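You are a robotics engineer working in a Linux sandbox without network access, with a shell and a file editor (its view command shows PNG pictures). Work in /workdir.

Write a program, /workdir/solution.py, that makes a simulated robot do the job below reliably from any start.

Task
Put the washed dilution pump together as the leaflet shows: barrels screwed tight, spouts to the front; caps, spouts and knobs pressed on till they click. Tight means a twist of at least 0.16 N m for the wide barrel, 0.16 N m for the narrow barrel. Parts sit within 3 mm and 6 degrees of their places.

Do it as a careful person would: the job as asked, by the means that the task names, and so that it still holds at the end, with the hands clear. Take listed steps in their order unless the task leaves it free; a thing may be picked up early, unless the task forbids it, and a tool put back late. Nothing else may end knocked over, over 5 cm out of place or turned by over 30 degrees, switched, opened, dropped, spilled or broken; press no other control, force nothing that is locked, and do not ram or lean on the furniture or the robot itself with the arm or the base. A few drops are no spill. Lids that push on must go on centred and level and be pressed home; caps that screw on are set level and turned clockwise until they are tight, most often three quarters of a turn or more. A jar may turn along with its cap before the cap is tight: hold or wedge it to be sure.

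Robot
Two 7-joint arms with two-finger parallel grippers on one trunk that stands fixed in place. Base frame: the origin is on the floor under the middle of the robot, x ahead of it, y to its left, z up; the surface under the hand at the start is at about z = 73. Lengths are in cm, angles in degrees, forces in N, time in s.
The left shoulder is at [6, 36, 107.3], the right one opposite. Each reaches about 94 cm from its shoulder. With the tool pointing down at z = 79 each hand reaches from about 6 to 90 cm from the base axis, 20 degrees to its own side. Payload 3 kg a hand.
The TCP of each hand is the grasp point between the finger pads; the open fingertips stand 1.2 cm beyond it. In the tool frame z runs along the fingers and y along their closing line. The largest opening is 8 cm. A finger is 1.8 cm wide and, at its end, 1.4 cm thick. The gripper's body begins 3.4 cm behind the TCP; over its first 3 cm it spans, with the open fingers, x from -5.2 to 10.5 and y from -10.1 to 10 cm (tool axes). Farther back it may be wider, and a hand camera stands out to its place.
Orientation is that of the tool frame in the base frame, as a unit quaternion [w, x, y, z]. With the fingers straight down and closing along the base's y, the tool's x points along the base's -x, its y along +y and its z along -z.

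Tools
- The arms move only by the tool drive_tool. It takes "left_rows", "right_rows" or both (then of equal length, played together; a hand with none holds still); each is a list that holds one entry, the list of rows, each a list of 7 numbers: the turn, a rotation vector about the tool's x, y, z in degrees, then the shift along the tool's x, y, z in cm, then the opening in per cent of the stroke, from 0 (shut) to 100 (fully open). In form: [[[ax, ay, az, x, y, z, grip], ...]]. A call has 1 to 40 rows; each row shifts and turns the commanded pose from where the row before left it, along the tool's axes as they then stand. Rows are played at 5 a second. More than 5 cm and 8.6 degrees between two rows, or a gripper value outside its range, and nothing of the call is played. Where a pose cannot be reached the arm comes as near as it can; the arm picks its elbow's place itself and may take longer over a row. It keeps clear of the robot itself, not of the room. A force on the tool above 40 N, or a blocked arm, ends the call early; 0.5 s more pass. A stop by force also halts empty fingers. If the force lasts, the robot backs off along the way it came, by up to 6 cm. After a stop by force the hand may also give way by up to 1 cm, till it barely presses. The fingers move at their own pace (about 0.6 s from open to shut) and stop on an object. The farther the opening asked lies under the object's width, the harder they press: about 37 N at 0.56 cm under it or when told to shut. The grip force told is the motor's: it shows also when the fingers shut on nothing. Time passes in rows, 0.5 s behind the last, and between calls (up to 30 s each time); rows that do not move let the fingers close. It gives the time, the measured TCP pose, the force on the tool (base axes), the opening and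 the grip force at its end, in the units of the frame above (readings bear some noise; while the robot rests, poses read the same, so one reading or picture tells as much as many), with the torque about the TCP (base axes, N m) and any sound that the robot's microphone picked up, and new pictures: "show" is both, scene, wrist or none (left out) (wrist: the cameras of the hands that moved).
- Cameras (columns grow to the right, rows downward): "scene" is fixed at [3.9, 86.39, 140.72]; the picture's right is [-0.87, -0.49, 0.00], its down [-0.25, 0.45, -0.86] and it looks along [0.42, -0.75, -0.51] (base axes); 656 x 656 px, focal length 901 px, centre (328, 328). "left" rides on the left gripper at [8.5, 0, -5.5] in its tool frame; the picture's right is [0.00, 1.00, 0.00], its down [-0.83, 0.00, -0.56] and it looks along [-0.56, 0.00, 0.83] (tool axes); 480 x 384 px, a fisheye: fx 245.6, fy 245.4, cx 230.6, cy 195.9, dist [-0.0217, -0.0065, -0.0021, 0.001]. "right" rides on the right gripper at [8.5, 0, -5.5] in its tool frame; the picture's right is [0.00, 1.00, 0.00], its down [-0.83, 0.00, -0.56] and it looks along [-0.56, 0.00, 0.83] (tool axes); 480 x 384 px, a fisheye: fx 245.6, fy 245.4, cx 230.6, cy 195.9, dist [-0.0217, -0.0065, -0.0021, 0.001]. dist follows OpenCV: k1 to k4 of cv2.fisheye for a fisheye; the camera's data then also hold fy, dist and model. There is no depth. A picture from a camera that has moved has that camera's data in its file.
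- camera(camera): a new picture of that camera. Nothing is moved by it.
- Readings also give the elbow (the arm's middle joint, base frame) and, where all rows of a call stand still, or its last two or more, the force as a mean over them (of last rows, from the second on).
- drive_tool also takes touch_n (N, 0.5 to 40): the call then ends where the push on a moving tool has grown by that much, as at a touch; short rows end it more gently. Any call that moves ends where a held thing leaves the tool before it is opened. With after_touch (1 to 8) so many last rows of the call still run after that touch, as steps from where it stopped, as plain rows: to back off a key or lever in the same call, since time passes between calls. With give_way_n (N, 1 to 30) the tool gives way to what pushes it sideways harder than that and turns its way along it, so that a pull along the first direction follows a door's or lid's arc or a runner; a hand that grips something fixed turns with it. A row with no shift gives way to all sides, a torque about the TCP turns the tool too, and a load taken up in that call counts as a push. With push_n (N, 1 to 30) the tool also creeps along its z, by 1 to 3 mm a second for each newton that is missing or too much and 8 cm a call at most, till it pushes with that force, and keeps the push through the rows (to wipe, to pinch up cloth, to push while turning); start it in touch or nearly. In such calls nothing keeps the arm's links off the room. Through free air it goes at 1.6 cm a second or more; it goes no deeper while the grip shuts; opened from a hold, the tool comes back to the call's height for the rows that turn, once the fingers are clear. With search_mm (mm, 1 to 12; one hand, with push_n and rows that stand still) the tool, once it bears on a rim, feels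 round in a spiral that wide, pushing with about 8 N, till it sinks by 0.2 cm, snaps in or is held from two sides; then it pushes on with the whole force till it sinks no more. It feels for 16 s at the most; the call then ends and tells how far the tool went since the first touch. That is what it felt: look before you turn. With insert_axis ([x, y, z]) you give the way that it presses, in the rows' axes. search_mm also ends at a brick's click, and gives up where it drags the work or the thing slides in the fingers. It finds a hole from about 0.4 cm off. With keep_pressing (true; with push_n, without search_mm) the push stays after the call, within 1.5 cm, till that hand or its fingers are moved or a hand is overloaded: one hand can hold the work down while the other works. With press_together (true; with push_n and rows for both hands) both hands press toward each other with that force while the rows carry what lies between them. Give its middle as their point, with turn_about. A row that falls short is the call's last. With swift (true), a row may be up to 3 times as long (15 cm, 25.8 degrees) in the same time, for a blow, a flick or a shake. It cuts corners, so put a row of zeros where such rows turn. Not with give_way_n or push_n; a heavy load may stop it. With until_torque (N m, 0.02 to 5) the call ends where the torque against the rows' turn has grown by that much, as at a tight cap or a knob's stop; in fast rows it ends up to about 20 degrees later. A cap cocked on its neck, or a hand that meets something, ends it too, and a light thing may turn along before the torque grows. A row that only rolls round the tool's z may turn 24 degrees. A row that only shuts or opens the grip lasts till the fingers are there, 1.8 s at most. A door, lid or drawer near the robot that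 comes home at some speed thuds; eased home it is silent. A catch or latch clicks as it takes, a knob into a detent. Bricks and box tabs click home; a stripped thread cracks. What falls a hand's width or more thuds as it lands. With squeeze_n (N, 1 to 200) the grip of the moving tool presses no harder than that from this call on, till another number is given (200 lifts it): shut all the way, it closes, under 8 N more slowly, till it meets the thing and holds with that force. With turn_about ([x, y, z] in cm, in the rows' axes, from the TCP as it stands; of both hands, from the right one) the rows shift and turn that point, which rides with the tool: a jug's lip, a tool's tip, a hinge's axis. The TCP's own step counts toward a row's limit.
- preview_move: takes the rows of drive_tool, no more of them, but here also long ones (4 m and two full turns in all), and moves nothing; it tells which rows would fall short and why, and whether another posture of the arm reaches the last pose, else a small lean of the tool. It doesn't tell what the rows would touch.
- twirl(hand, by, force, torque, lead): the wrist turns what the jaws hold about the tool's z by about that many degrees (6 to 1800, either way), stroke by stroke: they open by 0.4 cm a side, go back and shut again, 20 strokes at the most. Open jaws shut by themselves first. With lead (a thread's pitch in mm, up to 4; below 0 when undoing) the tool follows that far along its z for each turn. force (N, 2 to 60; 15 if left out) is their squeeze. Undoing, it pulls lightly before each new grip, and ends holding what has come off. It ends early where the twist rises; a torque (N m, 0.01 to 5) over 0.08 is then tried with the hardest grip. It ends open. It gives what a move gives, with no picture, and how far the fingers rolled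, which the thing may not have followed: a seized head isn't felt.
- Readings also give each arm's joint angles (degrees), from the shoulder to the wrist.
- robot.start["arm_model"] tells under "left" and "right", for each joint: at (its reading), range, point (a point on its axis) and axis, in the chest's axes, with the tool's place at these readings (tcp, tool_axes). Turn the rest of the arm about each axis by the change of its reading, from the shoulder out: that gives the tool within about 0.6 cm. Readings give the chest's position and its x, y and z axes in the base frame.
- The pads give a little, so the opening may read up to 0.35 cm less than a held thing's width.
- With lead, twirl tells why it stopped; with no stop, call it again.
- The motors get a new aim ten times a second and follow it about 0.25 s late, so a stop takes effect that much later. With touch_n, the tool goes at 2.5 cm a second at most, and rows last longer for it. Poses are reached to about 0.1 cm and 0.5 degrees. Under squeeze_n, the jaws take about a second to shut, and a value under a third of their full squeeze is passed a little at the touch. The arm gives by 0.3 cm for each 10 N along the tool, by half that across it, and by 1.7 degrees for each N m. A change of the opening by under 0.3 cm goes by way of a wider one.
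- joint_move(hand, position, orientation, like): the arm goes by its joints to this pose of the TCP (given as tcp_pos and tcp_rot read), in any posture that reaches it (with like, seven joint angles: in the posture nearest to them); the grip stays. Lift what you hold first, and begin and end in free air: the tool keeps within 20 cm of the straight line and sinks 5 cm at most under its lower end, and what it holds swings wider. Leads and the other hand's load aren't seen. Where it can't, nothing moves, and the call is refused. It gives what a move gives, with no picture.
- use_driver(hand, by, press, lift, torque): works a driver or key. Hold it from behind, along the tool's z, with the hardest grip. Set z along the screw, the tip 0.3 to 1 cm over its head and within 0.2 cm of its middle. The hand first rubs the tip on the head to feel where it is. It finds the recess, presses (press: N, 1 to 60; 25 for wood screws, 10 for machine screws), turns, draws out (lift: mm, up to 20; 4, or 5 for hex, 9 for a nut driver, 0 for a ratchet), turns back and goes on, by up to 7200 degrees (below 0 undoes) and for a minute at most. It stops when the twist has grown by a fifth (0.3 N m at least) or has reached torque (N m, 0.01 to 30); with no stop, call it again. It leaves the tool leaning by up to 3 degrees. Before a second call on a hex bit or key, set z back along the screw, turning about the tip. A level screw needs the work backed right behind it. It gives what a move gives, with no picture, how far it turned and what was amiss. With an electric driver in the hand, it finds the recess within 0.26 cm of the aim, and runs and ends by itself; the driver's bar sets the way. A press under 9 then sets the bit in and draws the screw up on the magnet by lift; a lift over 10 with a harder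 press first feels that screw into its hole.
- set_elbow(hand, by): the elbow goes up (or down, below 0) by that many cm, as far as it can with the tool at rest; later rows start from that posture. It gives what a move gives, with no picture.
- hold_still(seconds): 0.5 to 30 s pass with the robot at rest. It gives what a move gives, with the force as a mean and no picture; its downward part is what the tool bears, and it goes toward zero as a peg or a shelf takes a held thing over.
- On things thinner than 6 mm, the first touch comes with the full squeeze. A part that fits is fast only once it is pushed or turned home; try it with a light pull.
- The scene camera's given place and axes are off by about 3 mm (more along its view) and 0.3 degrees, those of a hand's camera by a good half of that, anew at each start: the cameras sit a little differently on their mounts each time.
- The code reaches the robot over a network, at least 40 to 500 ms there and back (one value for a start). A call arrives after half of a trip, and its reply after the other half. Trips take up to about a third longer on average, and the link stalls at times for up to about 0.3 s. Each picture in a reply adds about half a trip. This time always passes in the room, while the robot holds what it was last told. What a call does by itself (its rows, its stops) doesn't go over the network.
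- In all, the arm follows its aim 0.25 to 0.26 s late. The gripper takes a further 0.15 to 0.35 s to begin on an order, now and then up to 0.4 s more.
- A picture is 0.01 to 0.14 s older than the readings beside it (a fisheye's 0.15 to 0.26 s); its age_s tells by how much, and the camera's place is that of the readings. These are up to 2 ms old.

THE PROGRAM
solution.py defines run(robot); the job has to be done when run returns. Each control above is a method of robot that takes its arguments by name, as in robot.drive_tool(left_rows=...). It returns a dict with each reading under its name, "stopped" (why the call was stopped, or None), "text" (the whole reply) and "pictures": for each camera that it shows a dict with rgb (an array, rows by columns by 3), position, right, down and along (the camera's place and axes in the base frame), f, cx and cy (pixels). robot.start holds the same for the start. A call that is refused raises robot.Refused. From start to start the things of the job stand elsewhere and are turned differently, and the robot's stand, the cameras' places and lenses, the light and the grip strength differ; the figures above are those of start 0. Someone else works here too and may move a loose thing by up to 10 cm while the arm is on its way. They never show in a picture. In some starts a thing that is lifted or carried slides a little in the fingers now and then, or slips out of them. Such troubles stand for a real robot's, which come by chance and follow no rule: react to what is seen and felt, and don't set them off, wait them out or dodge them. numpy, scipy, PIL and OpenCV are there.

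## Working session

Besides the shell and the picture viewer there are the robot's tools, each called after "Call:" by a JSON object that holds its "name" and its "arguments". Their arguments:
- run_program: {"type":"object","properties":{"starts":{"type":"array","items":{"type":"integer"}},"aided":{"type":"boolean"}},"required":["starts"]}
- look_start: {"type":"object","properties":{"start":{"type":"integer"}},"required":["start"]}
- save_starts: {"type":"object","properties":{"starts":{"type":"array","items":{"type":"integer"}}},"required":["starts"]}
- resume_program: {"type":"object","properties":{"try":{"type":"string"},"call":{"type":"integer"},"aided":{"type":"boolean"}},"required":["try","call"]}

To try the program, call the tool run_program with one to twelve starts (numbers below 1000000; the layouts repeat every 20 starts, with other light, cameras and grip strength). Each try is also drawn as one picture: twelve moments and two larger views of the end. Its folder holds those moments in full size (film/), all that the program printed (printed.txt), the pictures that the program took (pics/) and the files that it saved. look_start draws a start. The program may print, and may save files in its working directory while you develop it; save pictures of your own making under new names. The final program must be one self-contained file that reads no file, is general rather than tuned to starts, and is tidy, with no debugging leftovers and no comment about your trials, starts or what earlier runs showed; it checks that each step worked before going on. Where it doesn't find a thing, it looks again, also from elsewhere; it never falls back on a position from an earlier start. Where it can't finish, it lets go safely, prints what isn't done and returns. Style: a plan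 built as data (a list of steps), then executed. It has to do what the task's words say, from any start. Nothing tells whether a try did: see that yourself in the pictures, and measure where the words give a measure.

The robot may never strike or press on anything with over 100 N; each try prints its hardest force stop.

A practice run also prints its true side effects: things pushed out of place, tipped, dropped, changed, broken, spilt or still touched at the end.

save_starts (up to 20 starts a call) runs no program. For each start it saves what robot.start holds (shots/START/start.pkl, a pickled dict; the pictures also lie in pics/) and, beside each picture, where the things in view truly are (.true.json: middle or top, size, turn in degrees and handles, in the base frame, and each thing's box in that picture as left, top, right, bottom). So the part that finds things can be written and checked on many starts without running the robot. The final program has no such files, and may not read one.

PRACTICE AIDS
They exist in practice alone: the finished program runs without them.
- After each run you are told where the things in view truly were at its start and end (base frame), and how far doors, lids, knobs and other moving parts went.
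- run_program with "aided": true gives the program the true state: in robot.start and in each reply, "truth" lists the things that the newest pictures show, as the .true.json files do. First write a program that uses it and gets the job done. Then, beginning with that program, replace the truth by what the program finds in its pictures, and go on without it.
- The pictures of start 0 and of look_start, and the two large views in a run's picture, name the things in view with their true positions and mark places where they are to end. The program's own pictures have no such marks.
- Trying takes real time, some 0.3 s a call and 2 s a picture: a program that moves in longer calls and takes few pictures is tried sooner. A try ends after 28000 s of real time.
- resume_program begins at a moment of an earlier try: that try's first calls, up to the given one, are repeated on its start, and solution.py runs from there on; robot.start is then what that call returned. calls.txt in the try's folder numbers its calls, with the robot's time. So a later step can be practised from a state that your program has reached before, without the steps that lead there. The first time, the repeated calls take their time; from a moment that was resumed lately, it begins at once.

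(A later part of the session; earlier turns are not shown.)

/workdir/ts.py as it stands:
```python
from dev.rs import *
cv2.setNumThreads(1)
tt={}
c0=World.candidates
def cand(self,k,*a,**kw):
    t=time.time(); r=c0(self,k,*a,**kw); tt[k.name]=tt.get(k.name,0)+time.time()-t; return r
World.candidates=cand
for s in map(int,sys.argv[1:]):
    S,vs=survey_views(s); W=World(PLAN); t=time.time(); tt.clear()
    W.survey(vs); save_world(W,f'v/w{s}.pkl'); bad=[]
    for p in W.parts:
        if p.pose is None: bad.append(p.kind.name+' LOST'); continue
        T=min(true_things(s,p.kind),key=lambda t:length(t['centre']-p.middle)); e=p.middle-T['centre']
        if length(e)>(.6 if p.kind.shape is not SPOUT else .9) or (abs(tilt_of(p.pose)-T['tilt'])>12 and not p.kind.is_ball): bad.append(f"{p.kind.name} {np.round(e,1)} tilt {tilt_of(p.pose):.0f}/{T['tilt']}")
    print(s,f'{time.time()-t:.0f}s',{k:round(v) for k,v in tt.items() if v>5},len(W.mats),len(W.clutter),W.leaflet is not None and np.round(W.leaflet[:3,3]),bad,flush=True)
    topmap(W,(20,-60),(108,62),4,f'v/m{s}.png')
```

```bash
cd /workdir; cat dev/hooks.py; cat dev/lib.py; echo ------; cat dev/td.py; echo ------; cat dev/te.py; echo -----; cat dev/ts.py; echo ----; cat dev/rs.py
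```

```text
# development hooks: logging against the truth
NAMES={'large ball':'large valve ball','small ball':'small valve ball','blue cage':'blue valve cage','orange cage':'orange valve cage','blue cap':'blue barrel cap','orange cap':'orange barrel cap','knob':'red knob'}
import traceback, resource, builtins
def dev_run(robot, stop=None, go=None):
    spy=Spy(robot); say=spy.say; log=open('log.txt','w',buffering=1); records=[]
    def out(*a,**k):
        if k: return builtins.print(*a,**k)
        s=' '.join(str(x) for x in a); builtins.print(f"[{spy.n} t{spy.last['clock']:.0f}]",s,file=log); say(s)
    globals()['print']=out
    def err(kind,pose):
        r=spy.shots[-1]; mid=carry(pose,kind.shape.middle)
        c=[t for t in r.get('truth') or [] if t['name']==NAMES.get(kind.name,kind.name)]
        if not c: return f'at {mid} tilt {tilt_of(pose):.0f}'
        t=min(c,key=lambda t:length(t['centre']-mid)); return f"at {mid} err {mid-t['centre']} tilt {tilt_of(pose):.0f}/{t['tilt']}"
    def idx(views): return [v.shot for v in views]
    def wrap_(cls,name,after):
        f=getattr(cls,name)
        def g(self,*a,**k):
            t=time.process_time(); r=f(self,*a,**k); after(self,r,time.process_time()-t,*a,**k); return r
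        setattr(cls,name,g)
    def views(self,r,t,reply):
        for v in r: v.shot=(len(spy.shots)-1,[h for h in self.cameras if self.cameras[h] is v.camera][0])
    wrap_(Link,'views',views)
    def rec(self,r,t,part,vs,span,guess=None):
        records.append(('recognise',part.kind.name,idx(vs),span,part.last_seen,part.pose))
        out('  recognise',part.kind.name,span,f'{t:.1f}s',idx(vs),(err(part.kind,part.pose),round(part.kind.proof(part.pose,vs),2)) if r else 'NO')
    wrap_(World,'recognise',rec)
    def parts(self,r,t,vs):
        out(f'  survey {t:.0f}s base',self.base[:3,3],f'{heading(self.base[:3,0]):.1f}',len(self.clutter),'; '.join(p.kind.name+(' LOST' if p.pose is None else f' {p.middle[0]:.0f},{p.middle[1]:.0f}') for p in self.parts if not p.fitted))
    wrap_(World,'survey',parts)
    wrap_(World,'calibrate',lambda self,r,t,vs: out('  calibrate',self.base[:3,3],f'{heading(self.base[:3,0]):.2f}',*[c.mount for c in {id(v.camera):v.camera for v in vs}.values()]))
    fb=World.follow_base
    def follow(self,vs):
        b=self.base; m=match(BASE,b,vs); r=fb(self,vs); records.append(('base',idx(vs),b,self.base))
        if self.base is not b or not r or m<.35: out(f'  base {m:.2f}->{match(BASE,self.base,vs):.2f}',r,self.base[:3,3]-b[:3,3],idx(vs))
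        return r
    World.follow_base=follow
    def seated(self,r,t,step,v):
        records.append(('seated',PLAN.index(step),idx([v]),self.base)); P=self.base@step.home
        out('  seated',r,idx([v]),f'{step.kind.proof(P,[v]):.2f}',err(step.kind,P))
    wrap_(World,'seated',seated)
    me=Fitter.has_slid
    def measure(self,v):
        b=self.hold.inside; r=me(self,v); h=self.hold; k=h.part.kind; records.append(('measure',k.name,idx([v]),b,h.inside))
        out('  SLID' if r else '  in hand 0.0',idx([v]),carry(h.inside,k.shape.middle)-carry(b,k.shape.middle),np.round(turn_vector(h.inside[:3,:3]@b[:3,:3].T),1),f'{match(k.shape,v.tool@h.inside,[v]):.2f}',err(k,v.tool@h.inside)); return r
    Fitter.has_slid=measure
    wrap_(Fitter,'leave',lambda self,r,t: out('  left it'))
    ta=Fitter.take
    def take(self,h,vs):
        out('  take',h.hand.side,f'cost {h.cost:.1f} tilt {180-tilt_of(h.tool):.0f} yaw {h.hand.arm.yaw(h.tool):.0f} pitch {180-tilt_of(h.inside):.0f} w {h.grip.width}',h.tool[:3,3]); return ta(self,h,vs)
    Fitter.take=take
    wrap_(Fitter,'sink',lambda self,r,t,step,tool: out('  sink',r,self.hold.hand.pose[:3,3]-tool[:3,3],f'tilt {180-tilt_of(tool):.0f}','click' if self.link.clicked else ''))
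    wrap_(Planner,'holds',lambda self,r,t,*a: t>3 and out(f'  holds {t:.1f}s',len(r)))
    wrap_(Planner,'pairing',lambda self,r,t,*a: (t>3 or r[0]>12) and out(f'  pairing {t:.1f}s {r[0]:.1f}',r[1] is not None))
    wrap_(Planner,'crossing',lambda self,r,t,*a: t>2 and out(f'  crossing {t:.1f}s'))
    F=[]; init=Fitter.__init__
    def init_(self,*a): init(self,*a); F.append(self)
    Fitter.__init__=init_
    def state():
        f=F[0]; w=f.world
        return dict(leaflet=w.leaflet,base=w.base,table=w.table,mats=[m[1] for m in w.mats],clutter=w.clutter,heights=w.heights,parts=[(p.pose,p.last_seen,p.fitted,p.dropped) for p in w.parts],mounts={h:c.mount for h,c in f.link.cameras.items()},call=spy.n,grips=[h.grip for h in f.hands],shot=len(spy.shots))
    states=[]; co=Fitter.carry_out
    def carry_out(self,step):
        states.append(state()); pickle.dump((states,records),open('states.pkl','wb'))
        if os.path.exists('/workdir/STOP') or stop is not None and PLAN.index(step)>=stop: raise Trouble('stopped for development')
        return co(self,step)
    Fitter.carry_out=carry_out
    at=Fitter.attempt
    def attempt(self,step,part):
        if os.path.exists('/workdir/STOP') or os.path.exists('STOP'): raise SystemError('stopped')
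        spy.save(); return at(self,step,part)
    Fitter.attempt=attempt
    try: (go or run)(spy)
    except Exception: out(traceback.format_exc())
    if F and F[0].world.base is not None: states.append(state())
    pickle.dump((states,records),open('states.pkl','wb'))
    spy.camera(camera='scene'); spy.save(); out('cpu',round(time.process_time()),'MB',resource.getrusage(0).ru_maxrss//1000)

def survey_only(spy):
    def stop(self,views): raise Trouble('pictures only')
    World.find_base=stop
    try: Fitter(spy,PLAN).survey()
    except Trouble: pass

def inject(spy, chance, seed=0):
    """makes first takes slip"""
    rng=np.random.default_rng(seed+int(abs(spy.start['left_tcp_pos'][0]*1000+spy.start['right_tcp_pos'][1]*77))); done=set(); cross=Fitter.cross; rise=Fitter.rise; due={}
    def drop(self,hand,path=None):
        hand.grip=100*self.hold.grip.opening/STROKE
        if path is None or len(path)==0: hand.stay(1)
        else: self.link.drive({hand:path},rest=0)
        print(f'  INJECTED {self.hold.part.kind.name} at',hand.pose[:3,3]); hand.open_to(0); self.check(hand,{})
    def rise_(self,hand,height):
        rise(self,hand,height); h=self.hold
        if h and id(h.part) not in done:
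            done.add(id(h.part))
            if rng.random()<chance(h.part.kind):
                if rng.random()<.3: drop(self,hand)
                due[id(h)]=rng.random()
    def cross_(self,hand,target):
        h=self.hold
        if h and h.hand is hand and id(h) in due:
            share=due.pop(id(h)); way,_,_=self.planner.crossing(hand,target,h)
            if hand.off(way[0])>.5: hand.go(way[0],pitch=3.0,rest=0)
            path=np.concatenate([hand.line(a,b,3.0,eased=False) for a,b in zip(way,way[1:])]); k=max(0,int(share*len(path))-3)
            if k: self.link.drive({hand:path[:k]},rest=0)
            drop(self,hand,path[k:k+3])
        return cross(self,hand,target)
    Fitter.cross,Fitter.rise=cross_,rise_
def collect(spy):
    inject(spy,lambda k:1.0); F=Fitter(spy,PLAN); F.prepare(); W=F.world; drops=[]
    order=[4,5,10,11,6,7,12,8,9,2,3,13,14,0,1]
    for k in order:
        step,part=PLAN[k],W.parts[k]
        if os.path.exists('/workdir/STOP'): break
        try:
            if part.last_seen is None: continue
            views=F.locate(part); hold,aim=F.planner.choose(part,[step,None])
            if hold is None: print('  no hold',part.kind.name); continue
            F.take(hold,views)
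            F.insert(step) if aim else F.stand_down()
        except Trouble as t: print(' ',t)
        F.free_hand()
        if not part.dropped: continue
        try:
            expected=part.last_seen; views=[]; n0=len(spy.shots); got=[]
            for d in (28,26,22):
                views=views[-1:]+[F.look(F.hands,expected,d,views,without=[part])]; got.append(views[-1].shot)
            def truth():
                T=[t for r in spy.shots[n0:] for t in r.get('truth') or [] if t['name']==NAMES.get(part.kind.name,part.kind.name)]
                twins=[p.last_seen for p in W.parts if p is not part and p.kind is part.kind and p.last_seen is not None]
                T=[t for t in T if all(length(np.array(t['centre'])-m)>1.5 for m in twins)]
                return T[-1] if T else None
            if truth() is None: spy.camera(camera='scene')
            T=truth(); near=[]
            if T is None: print('  DROP',part.kind.name,'unseen'); part.pose=None
            else:
                c=np.array(T['centre']); print('  DROP',part.kind.name,'went',c-expected,'tilt',T['tilt'],'at',c)
                R=turn(Z,T['yaw'])@turn(Y,T['tilt']); W.put(part,pose_of(c-R@part.kind.shape.middle,R))
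                if length((c-expected)[:2])>3 and c[2]>70:
                    views=[]
                    for d in (22,20): views.append(F.look(F.hands,c,d,views,without=[part])); near.append(views[-1].shot)
                    T=truth()
        except Trouble as t: print(' ',t); continue
        drops.append(dict(k=k,expected=expected,views=got,near=near,truth=T,poses=[p.pose for p in W.parts],base=W.base)); pickle.dump(drops,open('drops.pkl','wb')); spy.save()
import glob, pickle, sys, time, os
for _f in sorted(glob.glob('/workdir/src/[a-y]_*.py')): exec(compile(open(_f).read(),_f,'exec'))
np.set_printoptions(precision=2,suppress=True,linewidth=170)
def rundir(run): return sorted(glob.glob(f'/workdir/runs/{run}*'))[0]
def load(run): return pickle.load(open(rundir(run)+'/shots.pkl','rb'))
def tool_of(r,h):
    q=r[h+'_tcp_rot']; return pose_of(r[h+'_tcp_pos'],Rotation.from_quat([*q[1:],q[0]]).as_matrix())
def views_of(S,cams=None,names=('left','right')):
    cams={} if cams is None else cams; out=[]
    for r in S:
        for n,p in r['pictures'].items():
            if n in names:
                c=cams.setdefault(n,Camera(p)); v=View(c,p,tool_of(r,n),r[n+'_opening']); v.name=n; v.truth=r.get('truth'); v.clock=r.get('clock'); out.append(v)
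    return out
def draw(view,items,size=400,half=None,gamma=.75,dots=True):
    """crop around the first item, with outlines"""
    tr=[view.trace(s,p) for s,p in items]
    px=tr[0][1]; c=(px.min(0)+px.max(0))/2; half=half or (px.max(0)-px.min(0)).max()*.62+4; k=size/(2*half)
    M=np.array([[k,0,size/2-k*c[0]],[0,k,size/2-k*c[1]]])
    im=cv2.warpAffine(view.pixels[...,::-1].copy(),M,(size,size),flags=cv2.INTER_CUBIC); im=(255*(im/255.)**gamma).astype(np.uint8)
    for t in tr if dots else []:
        for u,pt,s in zip(t[1],t[4],view.sees(t[0],t[1])):
            q=M@[*u,1]
            if s and np.abs(q).max()<1e4: cv2.circle(im,(int(q[0]*16),int(q[1]*16)),18,(0,255,0) if pt else (255,0,255),-1,cv2.LINE_AA,4)
    return im
sys.path.insert(0,'/workdir')
from mont import mont
from tr import truth as start_truth

class Spy:
    """records the robot's replies for offline work"""
    def __init__(s,robot,verbose=False):
        s._r=robot; s.start=robot.start; s.Refused=robot.Refused; s.shots=[robot.start]; s.last=dict(robot.start); s.verbose=verbose; s.truth={}; s.calls=open('spy.txt','w',buffering=1); s.n=0; s.t0=time.time(); s.note(robot.start)
    def note(s,r):
        seen={}
        for t in r.get('truth') or []:
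            k=seen.get(t['name'],0); seen[t['name']]=k+1; s.truth[t['name']+('2' if k else '')]=t
    def __getattr__(s,name):
        f=getattr(s._r,name)
        def call(**k):
            s.n+=1
            try: r=f(**k)
            except s.Refused as e:
                print(s.n,name,'REFUSED',e,{a:np.round(b,2).tolist() if a!='hand' else b for a,b in k.items() if not a.endswith('rows')},file=s.calls); raise
            s.last.update({a:b for a,b in r.items() if b is not None}); s.note(r)
            if r.get('pictures'): s.shots.append(dict(s.last,pictures=r['pictures'],truth=r.get('truth')))
            hs=[h for h in('left','right') if h+'_rows' in k or k.get('hand')==h]
            extra=[l for l in r['text'].split('\n') if l and not l.startswith(('clock','left','right','chest','stops so'))]
            o={a:(len(b[0]) if a.endswith('_rows') else b) for a,b in k.items() if a not in('hand',)}
            L=s.last
            line=f"{s.n} t{L['clock']} [{time.time()-s.t0:.0f}] {name} {o} "+' '.join(f"{h[0]} {L[h+'_tcp_pos']} F{L[h+'_ft_force']} T{L[h+'_ft_torque']} o{L[h+'_opening']} g{L[h+'_grip_force']}" for h in hs if name!='preview_move')+' '+' | '.join(extra)
            print(line,file=s.calls)
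            return r
        return call
    def say(s,*a): print('##',*a,file=s.calls)
    def save(s): pickle.dump(s.shots,open('shots.pkl','wb'))
------
------
-----
----
# restore a run's state offline
import sys; sys.path.insert(0,'/workdir/dev')
from sv import *
class Fake:
    Refused=Exception
    def __init__(s,st): s.start=st
def restore(run,k=-1):
    S=load(run); states,records=pickle.load(open(rundir(run)+'/states.pkl','rb')); st=states[k]
    F=Fitter(Fake(S[0]),PLAN); W=F.world
    W.leaflet=st.get('leaflet'); W.base,W.table,W.clutter,W.heights=st['base'],st['table'],st['clutter'],st['heights']; W.mats=[(MAT,m) for m in st['mats']]
    for p,(a,b,c,d) in zip(W.parts,st['parts']): p.pose,p.last_seen,p.fitted,p.dropped=a,b,c,d
    cams=F.link.cameras
    for h,m in st['mounts'].items():
        cams[h]=Camera(S[0]['pictures'][h]); cams[h].correct(m)
    def V(idx): return [views_of([S[i]],cams,(h,))[0] for i,h in idx]
    return F,W,F.planner,S,V,states,records
def topmap(W,low,high,k=20,out='v/a.png',extra=()):
    im=np.zeros((int((high[0]-low[0])*k),int((high[1]-low[1])*k),3),np.uint8)
    def px(p): return (int((high[1]-p[1])*k),int((high[0]-p[0])*k))
    for p in W.clutter[np.argsort(W.clutter[:,2])]:
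        c=int(np.clip((p[2]-W.table)*20+50,0,255)); cv2.circle(im,px(p),int(k*.45),(0,c//2,c),-1)
        if k>=20: cv2.putText(im,f'{p[2]-W.table:.0f}',(px(p)[0]-6,px(p)[1]+4),0,.35,(255,255,255))
    for s,P in W.solids()+W.mats+list(extra):
        for p in carry(P,s.skin): cv2.circle(im,px(p),1,(0,255,0),-1)
    cv2.imwrite(out,im)
SURVEYS={**{s:'014' for s in (1,3,4,6,7,10,11,12)},**{s:'015' for s in (13,15,16,17,18,19)},5:'017',0:'017',2:'016',8:'017',9:'017',14:'017'}
def survey_views(s):
    S=load(f'{SURVEYS[s]}_start{s}'); cams={}
    return S,views_of(S,cams)[2:14]
def true_things(s,k): return [t for t in start_truth(s) if t['name']==NAMES.get(k.name,k.name)]
def save_world(W,f): pickle.dump((W.base,W.table,[m[1] for m in W.mats],W.clutter,W.heights,[p.pose for p in W.parts],W.leaflet),open(f,'wb'))
def load_world(s):
    S=load(f'{SURVEYS[s]}_start{s}'); F=Fitter(Fake(S[0]),PLAN); W=F.world
    W.base,W.table,m,W.clutter,W.heights,poses,W.leaflet=pickle.load(open(f'v/w{s}.pkl','rb')); W.mats=[(MAT,a) for a in m]
    for p,q in zip(W.parts,poses):
        if q is not None: W.put(p,q)
    return F,W,F.planner
def at_shot(F,S,i):
    F.link.reading.update({k:v for k,v in S[i].items() if k!='pictures'})
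def true_world(s,upto=0):
    F,W,P=load_world(s)
    for p in W.parts:
        T=true_things(s,p.kind); T=min(T,key=lambda t:length(t['centre']-p.middle))
        if length(T['centre']-p.middle)>1.5 or abs(T['tilt']-tilt_of(p.pose))>12 and not p.kind.is_ball or p.kind.is_ball:
            R=turn(Z,T['yaw'])@turn(Y,T['tilt'])
            if p.kind is BAR_KIND: R=turn(Z,T['yaw'])
            W.put(p,pose_of(np.array(T['centre'])-R@p.kind.shape.middle,R))
    for step,p in list(zip(PLAN,W.parts))[:upto]: p.pose,p.fitted=W.base@step.home,True
    return F,W,P
def why(P,part,bold=False):
    """counts of tool poses left after each check"""
    rate,cheap=P.rate,P.cheapest; log=[]
    def r(hands,tools,o,pts):
        c=rate(hands,tools,o,pts); f,b=P.hand_room(tools,o,pts) if len(tools) else (np.zeros(0),)*2
        log.append([len(tools),int((f>.12).sum()),int(((f>.12)&(b>.375)).sum())]+[int(np.isfinite(v).sum()) for v in c.values()]); return c
    P.rate=r; H=P.holds(part,bold); P.rate=rate
    print('poses, fingers ok, body ok, left, right:',np.sum(log,0),'holds',[(h.hand.side,round(h.cost,1)) for h in H[:5]])
    return Hcat: dev/td.py: No such file or directory
cat: dev/te.py: No such file or directory
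cat: dev/ts.py: No such file or directory
```

```bash
cd /workdir; ls *.py; cat td.py; echo ------; cat te.py; echo -----; cat ts.py; echo ----; cat th.py; echo; echo ---; cat tf.py
```

```text
final.py
mc.py
mont.py
solution.py
t.py
t2.py
t3.py
td.py
te.py
tf.py
tg.py
th.py
tr.py
ts.py
# recognition of dropped parts, offline:  td.py <names or all> starts...
from dev.rs import *
cv2.setNumThreads(1)
def cases(s,names='all'):
    run=f'019_start{s}'; F,W,P,S,V,states,R=restore(run,-1); H=W.heights
    for n,d in enumerate(pickle.load(open(rundir(run)+'/drops.pkl','rb'))):
        part=W.parts[d['k']]
        if d['truth'] is None or names!='all' and not any(a in part.kind.name for a in names.split(',')): continue
        c=np.array(d['truth']['centre'])
        if length(c-d['expected'])>30: continue
        for p,q in zip(W.parts,d['poses']): p.pose=q
        part.pose=None; part.last_seen=d['expected']; W.mirages=[]
        yield n,F,W,part,d,c,V
if __name__=='__main__':
  for s in map(int,sys.argv[2:]):
    for n,F,W,part,d,c,V in cases(s,sys.argv[1]):
        vs=V(d['views']); near=V(d['near'])
        for v,sh in zip(vs+near,d['views']+d['near']): v.shot=sh
        for f in glob.glob(f'v/fail_{s}_{n}_*'): os.remove(f)
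        pass; out=[]; t=time.time(); fails=[]
        pairs=[(vs[:2],d['expected']),(vs[1:],d['expected'])]+([(near,c+(.5,.3,0))] if near else [])
        for pair,at in pairs:
            part.last_seen=at; poses=[p.pose for p in W.parts]; part.dropped=True
            ok=any(W.recognise(part,pair,span) for span in (4,18))
            if ok:
                e=length(part.middle-c); dt=0 if part.kind.is_ball else abs(tilt_of(part.pose)-d['truth']['tilt']); pr=part.kind.proof(part.pose,pair)
                out.append(f'ok {pr:.2f}' if e<.6 and dt<12 else f'WRONG {pr:.2f} e{e:.1f} t{tilt_of(part.pose):.0f}')
            else: out.append('NO')
            if not out[-1].startswith('ok'): pickle.dump((s,n,[v.shot for v in pair],part.pose),open(f'v/fail_{s}_{n}_{len(out)}.pkl','wb'))
            for p,q in zip(W.parts,poses): p.pose=q
        print(s,n,part.kind.name,'T',d['truth']['tilt'],f"d{length(c-d['expected']):.0f} z{c[2]}",' | '.join(out),f'{time.time()-t:.0f}s',flush=True)
------
from td import *
exec(compile(open('/workdir/dev/new.py').read(),'new','exec'))
for s in map(int,sys.argv[2:]):
    for n,F,W,part,d,c,V in cases(s,sys.argv[1]):
        vs=V(d['views']); near=V(d['near']); out=[]; t=time.time(); k=part.kind
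        for v,sh in zip(vs+near,d['views']+d['near']): v.shot=sh
        for f in glob.glob(f'v/fail_{s}_{n}_*'): os.remove(f)
        keep=[]
        for pair,at in [(vs[:2],d['expected']),(vs[1:],d['expected'])]+([(near,c+(.5,.3,0))] if near else []):
            found=search(W,k,at,10 if length(at-c)<9 else 18,pair)
            if os.environ.get('FALSE') and pair is not near: OPT['not']=c; found=sorted(found+[f for f in search(W,k,at,10,pair) if f[0]>0],key=lambda f:-f[0]); OPT['not']=None
            def good(p):
                T=d['truth']['tilt']; tl=tilt_of(p)
                dt=0 if k.is_ball else min(abs(tl-T),abs(180-tl-T)) if k is BAR_KIND else abs(tl-T)
                return length(carry(p,k.shape.middle)-c)<.5 and dt<10
            g=[f for f in found if good(f[1])]; b=[f for f in found if not good(f[1])]; far=[f for f in b if length(carry(f[1],k.shape.middle)-c)>2.5]
            out.append(('ok ' if g and g[0] is found[0] else 'BAD ')+' '.join(f'{x[0][0]:.2f}' if x else '-' for x in (g,b,far)))
            keep.append(([v.shot for v in pair],[(f[1],good(f[1])) for f in found]))
            if not out[-1].startswith('ok'): pickle.dump((s,n,[v.shot for v in pair],found[0][1] if found else None),open(f'v/fail_{s}_{n}_{len(out)}.pkl','wb'))
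        pickle.dump(keep,open(f'v/cand_{s}_{n}.pkl','wb'))
        print(s,n,k.name,'T',d['truth']['tilt'],f"d{length(c-d['expected']):.0f} z{c[2]}",' | '.join(out),f'{time.time()-t:.0f}s',OPT['n'],flush=True)
-----
from dev.rs import *
cv2.setNumThreads(1)
tt={}
c0=World.candidates
def cand(self,k,*a,**kw):
    t=time.time(); r=c0(self,k,*a,**kw); tt[k.name]=tt.get(k.name,0)+time.time()-t; return r
World.candidates=cand
for s in map(int,sys.argv[1:]):
    S,vs=survey_views(s); W=World(PLAN); t=time.time(); tt.clear()
    W.survey(vs); save_world(W,f'v/w{s}.pkl'); bad=[]
    for p in W.parts:
        if p.pose is None: bad.append(p.kind.name+' LOST'); continue
        T=min(true_things(s,p.kind),key=lambda t:length(t['centre']-p.middle)); e=p.middle-T['centre']
        if length(e)>(.6 if p.kind.shape is not SPOUT else .9) or (abs(tilt_of(p.pose)-T['tilt'])>12 and not p.kind.is_ball): bad.append(f"{p.kind.name} {np.round(e,1)} tilt {tilt_of(p.pose):.0f}/{T['tilt']}")
    print(s,f'{time.time()-t:.0f}s',{k:round(v) for k,v in tt.items() if v>5},len(W.mats),len(W.clutter),W.leaflet is not None and np.round(W.leaflet[:3,3]),bad,flush=True)
    topmap(W,(20,-60),(108,62),4,f'v/m{s}.png')
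----
# score variants on stored candidates
from td import *
exec(compile(open('/workdir/dev/new.py').read(),'new','exec'))
D=[]
for s in (102,105,106,109,111,112,114,119):
    for n,F,W,part,d,c,V in cases(s,sys.argv[1]):
        if not os.path.exists(f'v/cand_{s}_{n}.pkl'): continue
        for idx,found in pickle.load(open(f'v/cand_{s}_{n}.pkl','rb')):
            k=part.kind.shape; D.append((part.kind,V(idx),np.array([p for p,g in found]),np.array([2 if g else 0 if length(carry(p,k.middle)-c)>2.5 else 1 for p,g in found]),W.solids()+W.mats,W.leaflet))
def report(name,f):
    R={}
    for k,vs,P,lab,solids,leaf in D:
        if not len(P): continue
        sc=f(k,P,vs,solids,leaf); r=R.setdefault(k.name,([],[],[]))
        for j in range(3):
            if (lab==j).any(): r[j].append(sc[lab==j].max())
        if (lab==2).any() and (lab==1).any(): r[1][-1]-=r[2][-1]
        elif (lab==1).any(): r[1].pop()
    for k,(far,near,good) in R.items():
        print(f'{name:14}{k:14} true',np.percentile(good,(0,10,50)),'far',np.percentile(far or [0],(50,90,100)),'near-true',np.percentile(near or [0],(50,90,100)))
if __name__=='__main__':
  for bal,mn in ((0,1),(1,.35),(2,.5),(2,.3)):
    OPT.update(bal=bal,min=mn); report(f'bal{bal} {mn}',lambda k,P,vs,*a: glance(k.shape,P,vs,1.0))

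---
# draws failures: tf.py pattern
from td import *
ims=[]
for f in sorted(sum([glob.glob(f'v/fail_{a}*.pkl') for a in sys.argv[1:]],[]))[:12]:
    s,n,idx,pose=pickle.load(open(f,'rb'))
    for m,F,W,part,d,c,V in cases(s):
        if m==n:
            for v in V(idx)[-1:]:
                k=part.kind.shape; p=v.project(c); half=max(30,(k.reach+2)*245/length(c-v.eye)); size=330; z=size/2/half
                M=np.array([[z,0,size/2-z*p[0]],[0,z,size/2-z*p[1]]]); im=cv2.warpAffine(v.pixels[...,::-1].copy(),M,(size,size),flags=cv2.INTER_CUBIC); im=(255*(im/255.)**.75).astype(np.uint8)
                if pose is not None:
                    if length(carry(pose,k.middle)-c)>k.reach+1: im[-120:,-120:]=draw(v,[(k,pose)],120)
                    else:
                        for u in v.trace(k,pose)[1]: q=M@[*u,1]; cv2.circle(im,(int(q[0]*16),int(q[1]*16)),14,(255,0,255),-1,cv2.LINE_AA,4)
                cv2.putText(im,f[7:-4]+' '+part.kind.name+f" {d['truth']['tilt']}",(2,14),0,.5,(0,255,255),1); ims.append(im)
            break
ims=(ims+[ims[0]*0]*12)[:-(-len(ims)//4)*4]
cv2.imwrite('v/a.png',np.vstack([np.hstack(ims[i:i+4]) for i in range(0,len(ims),4)]))
```

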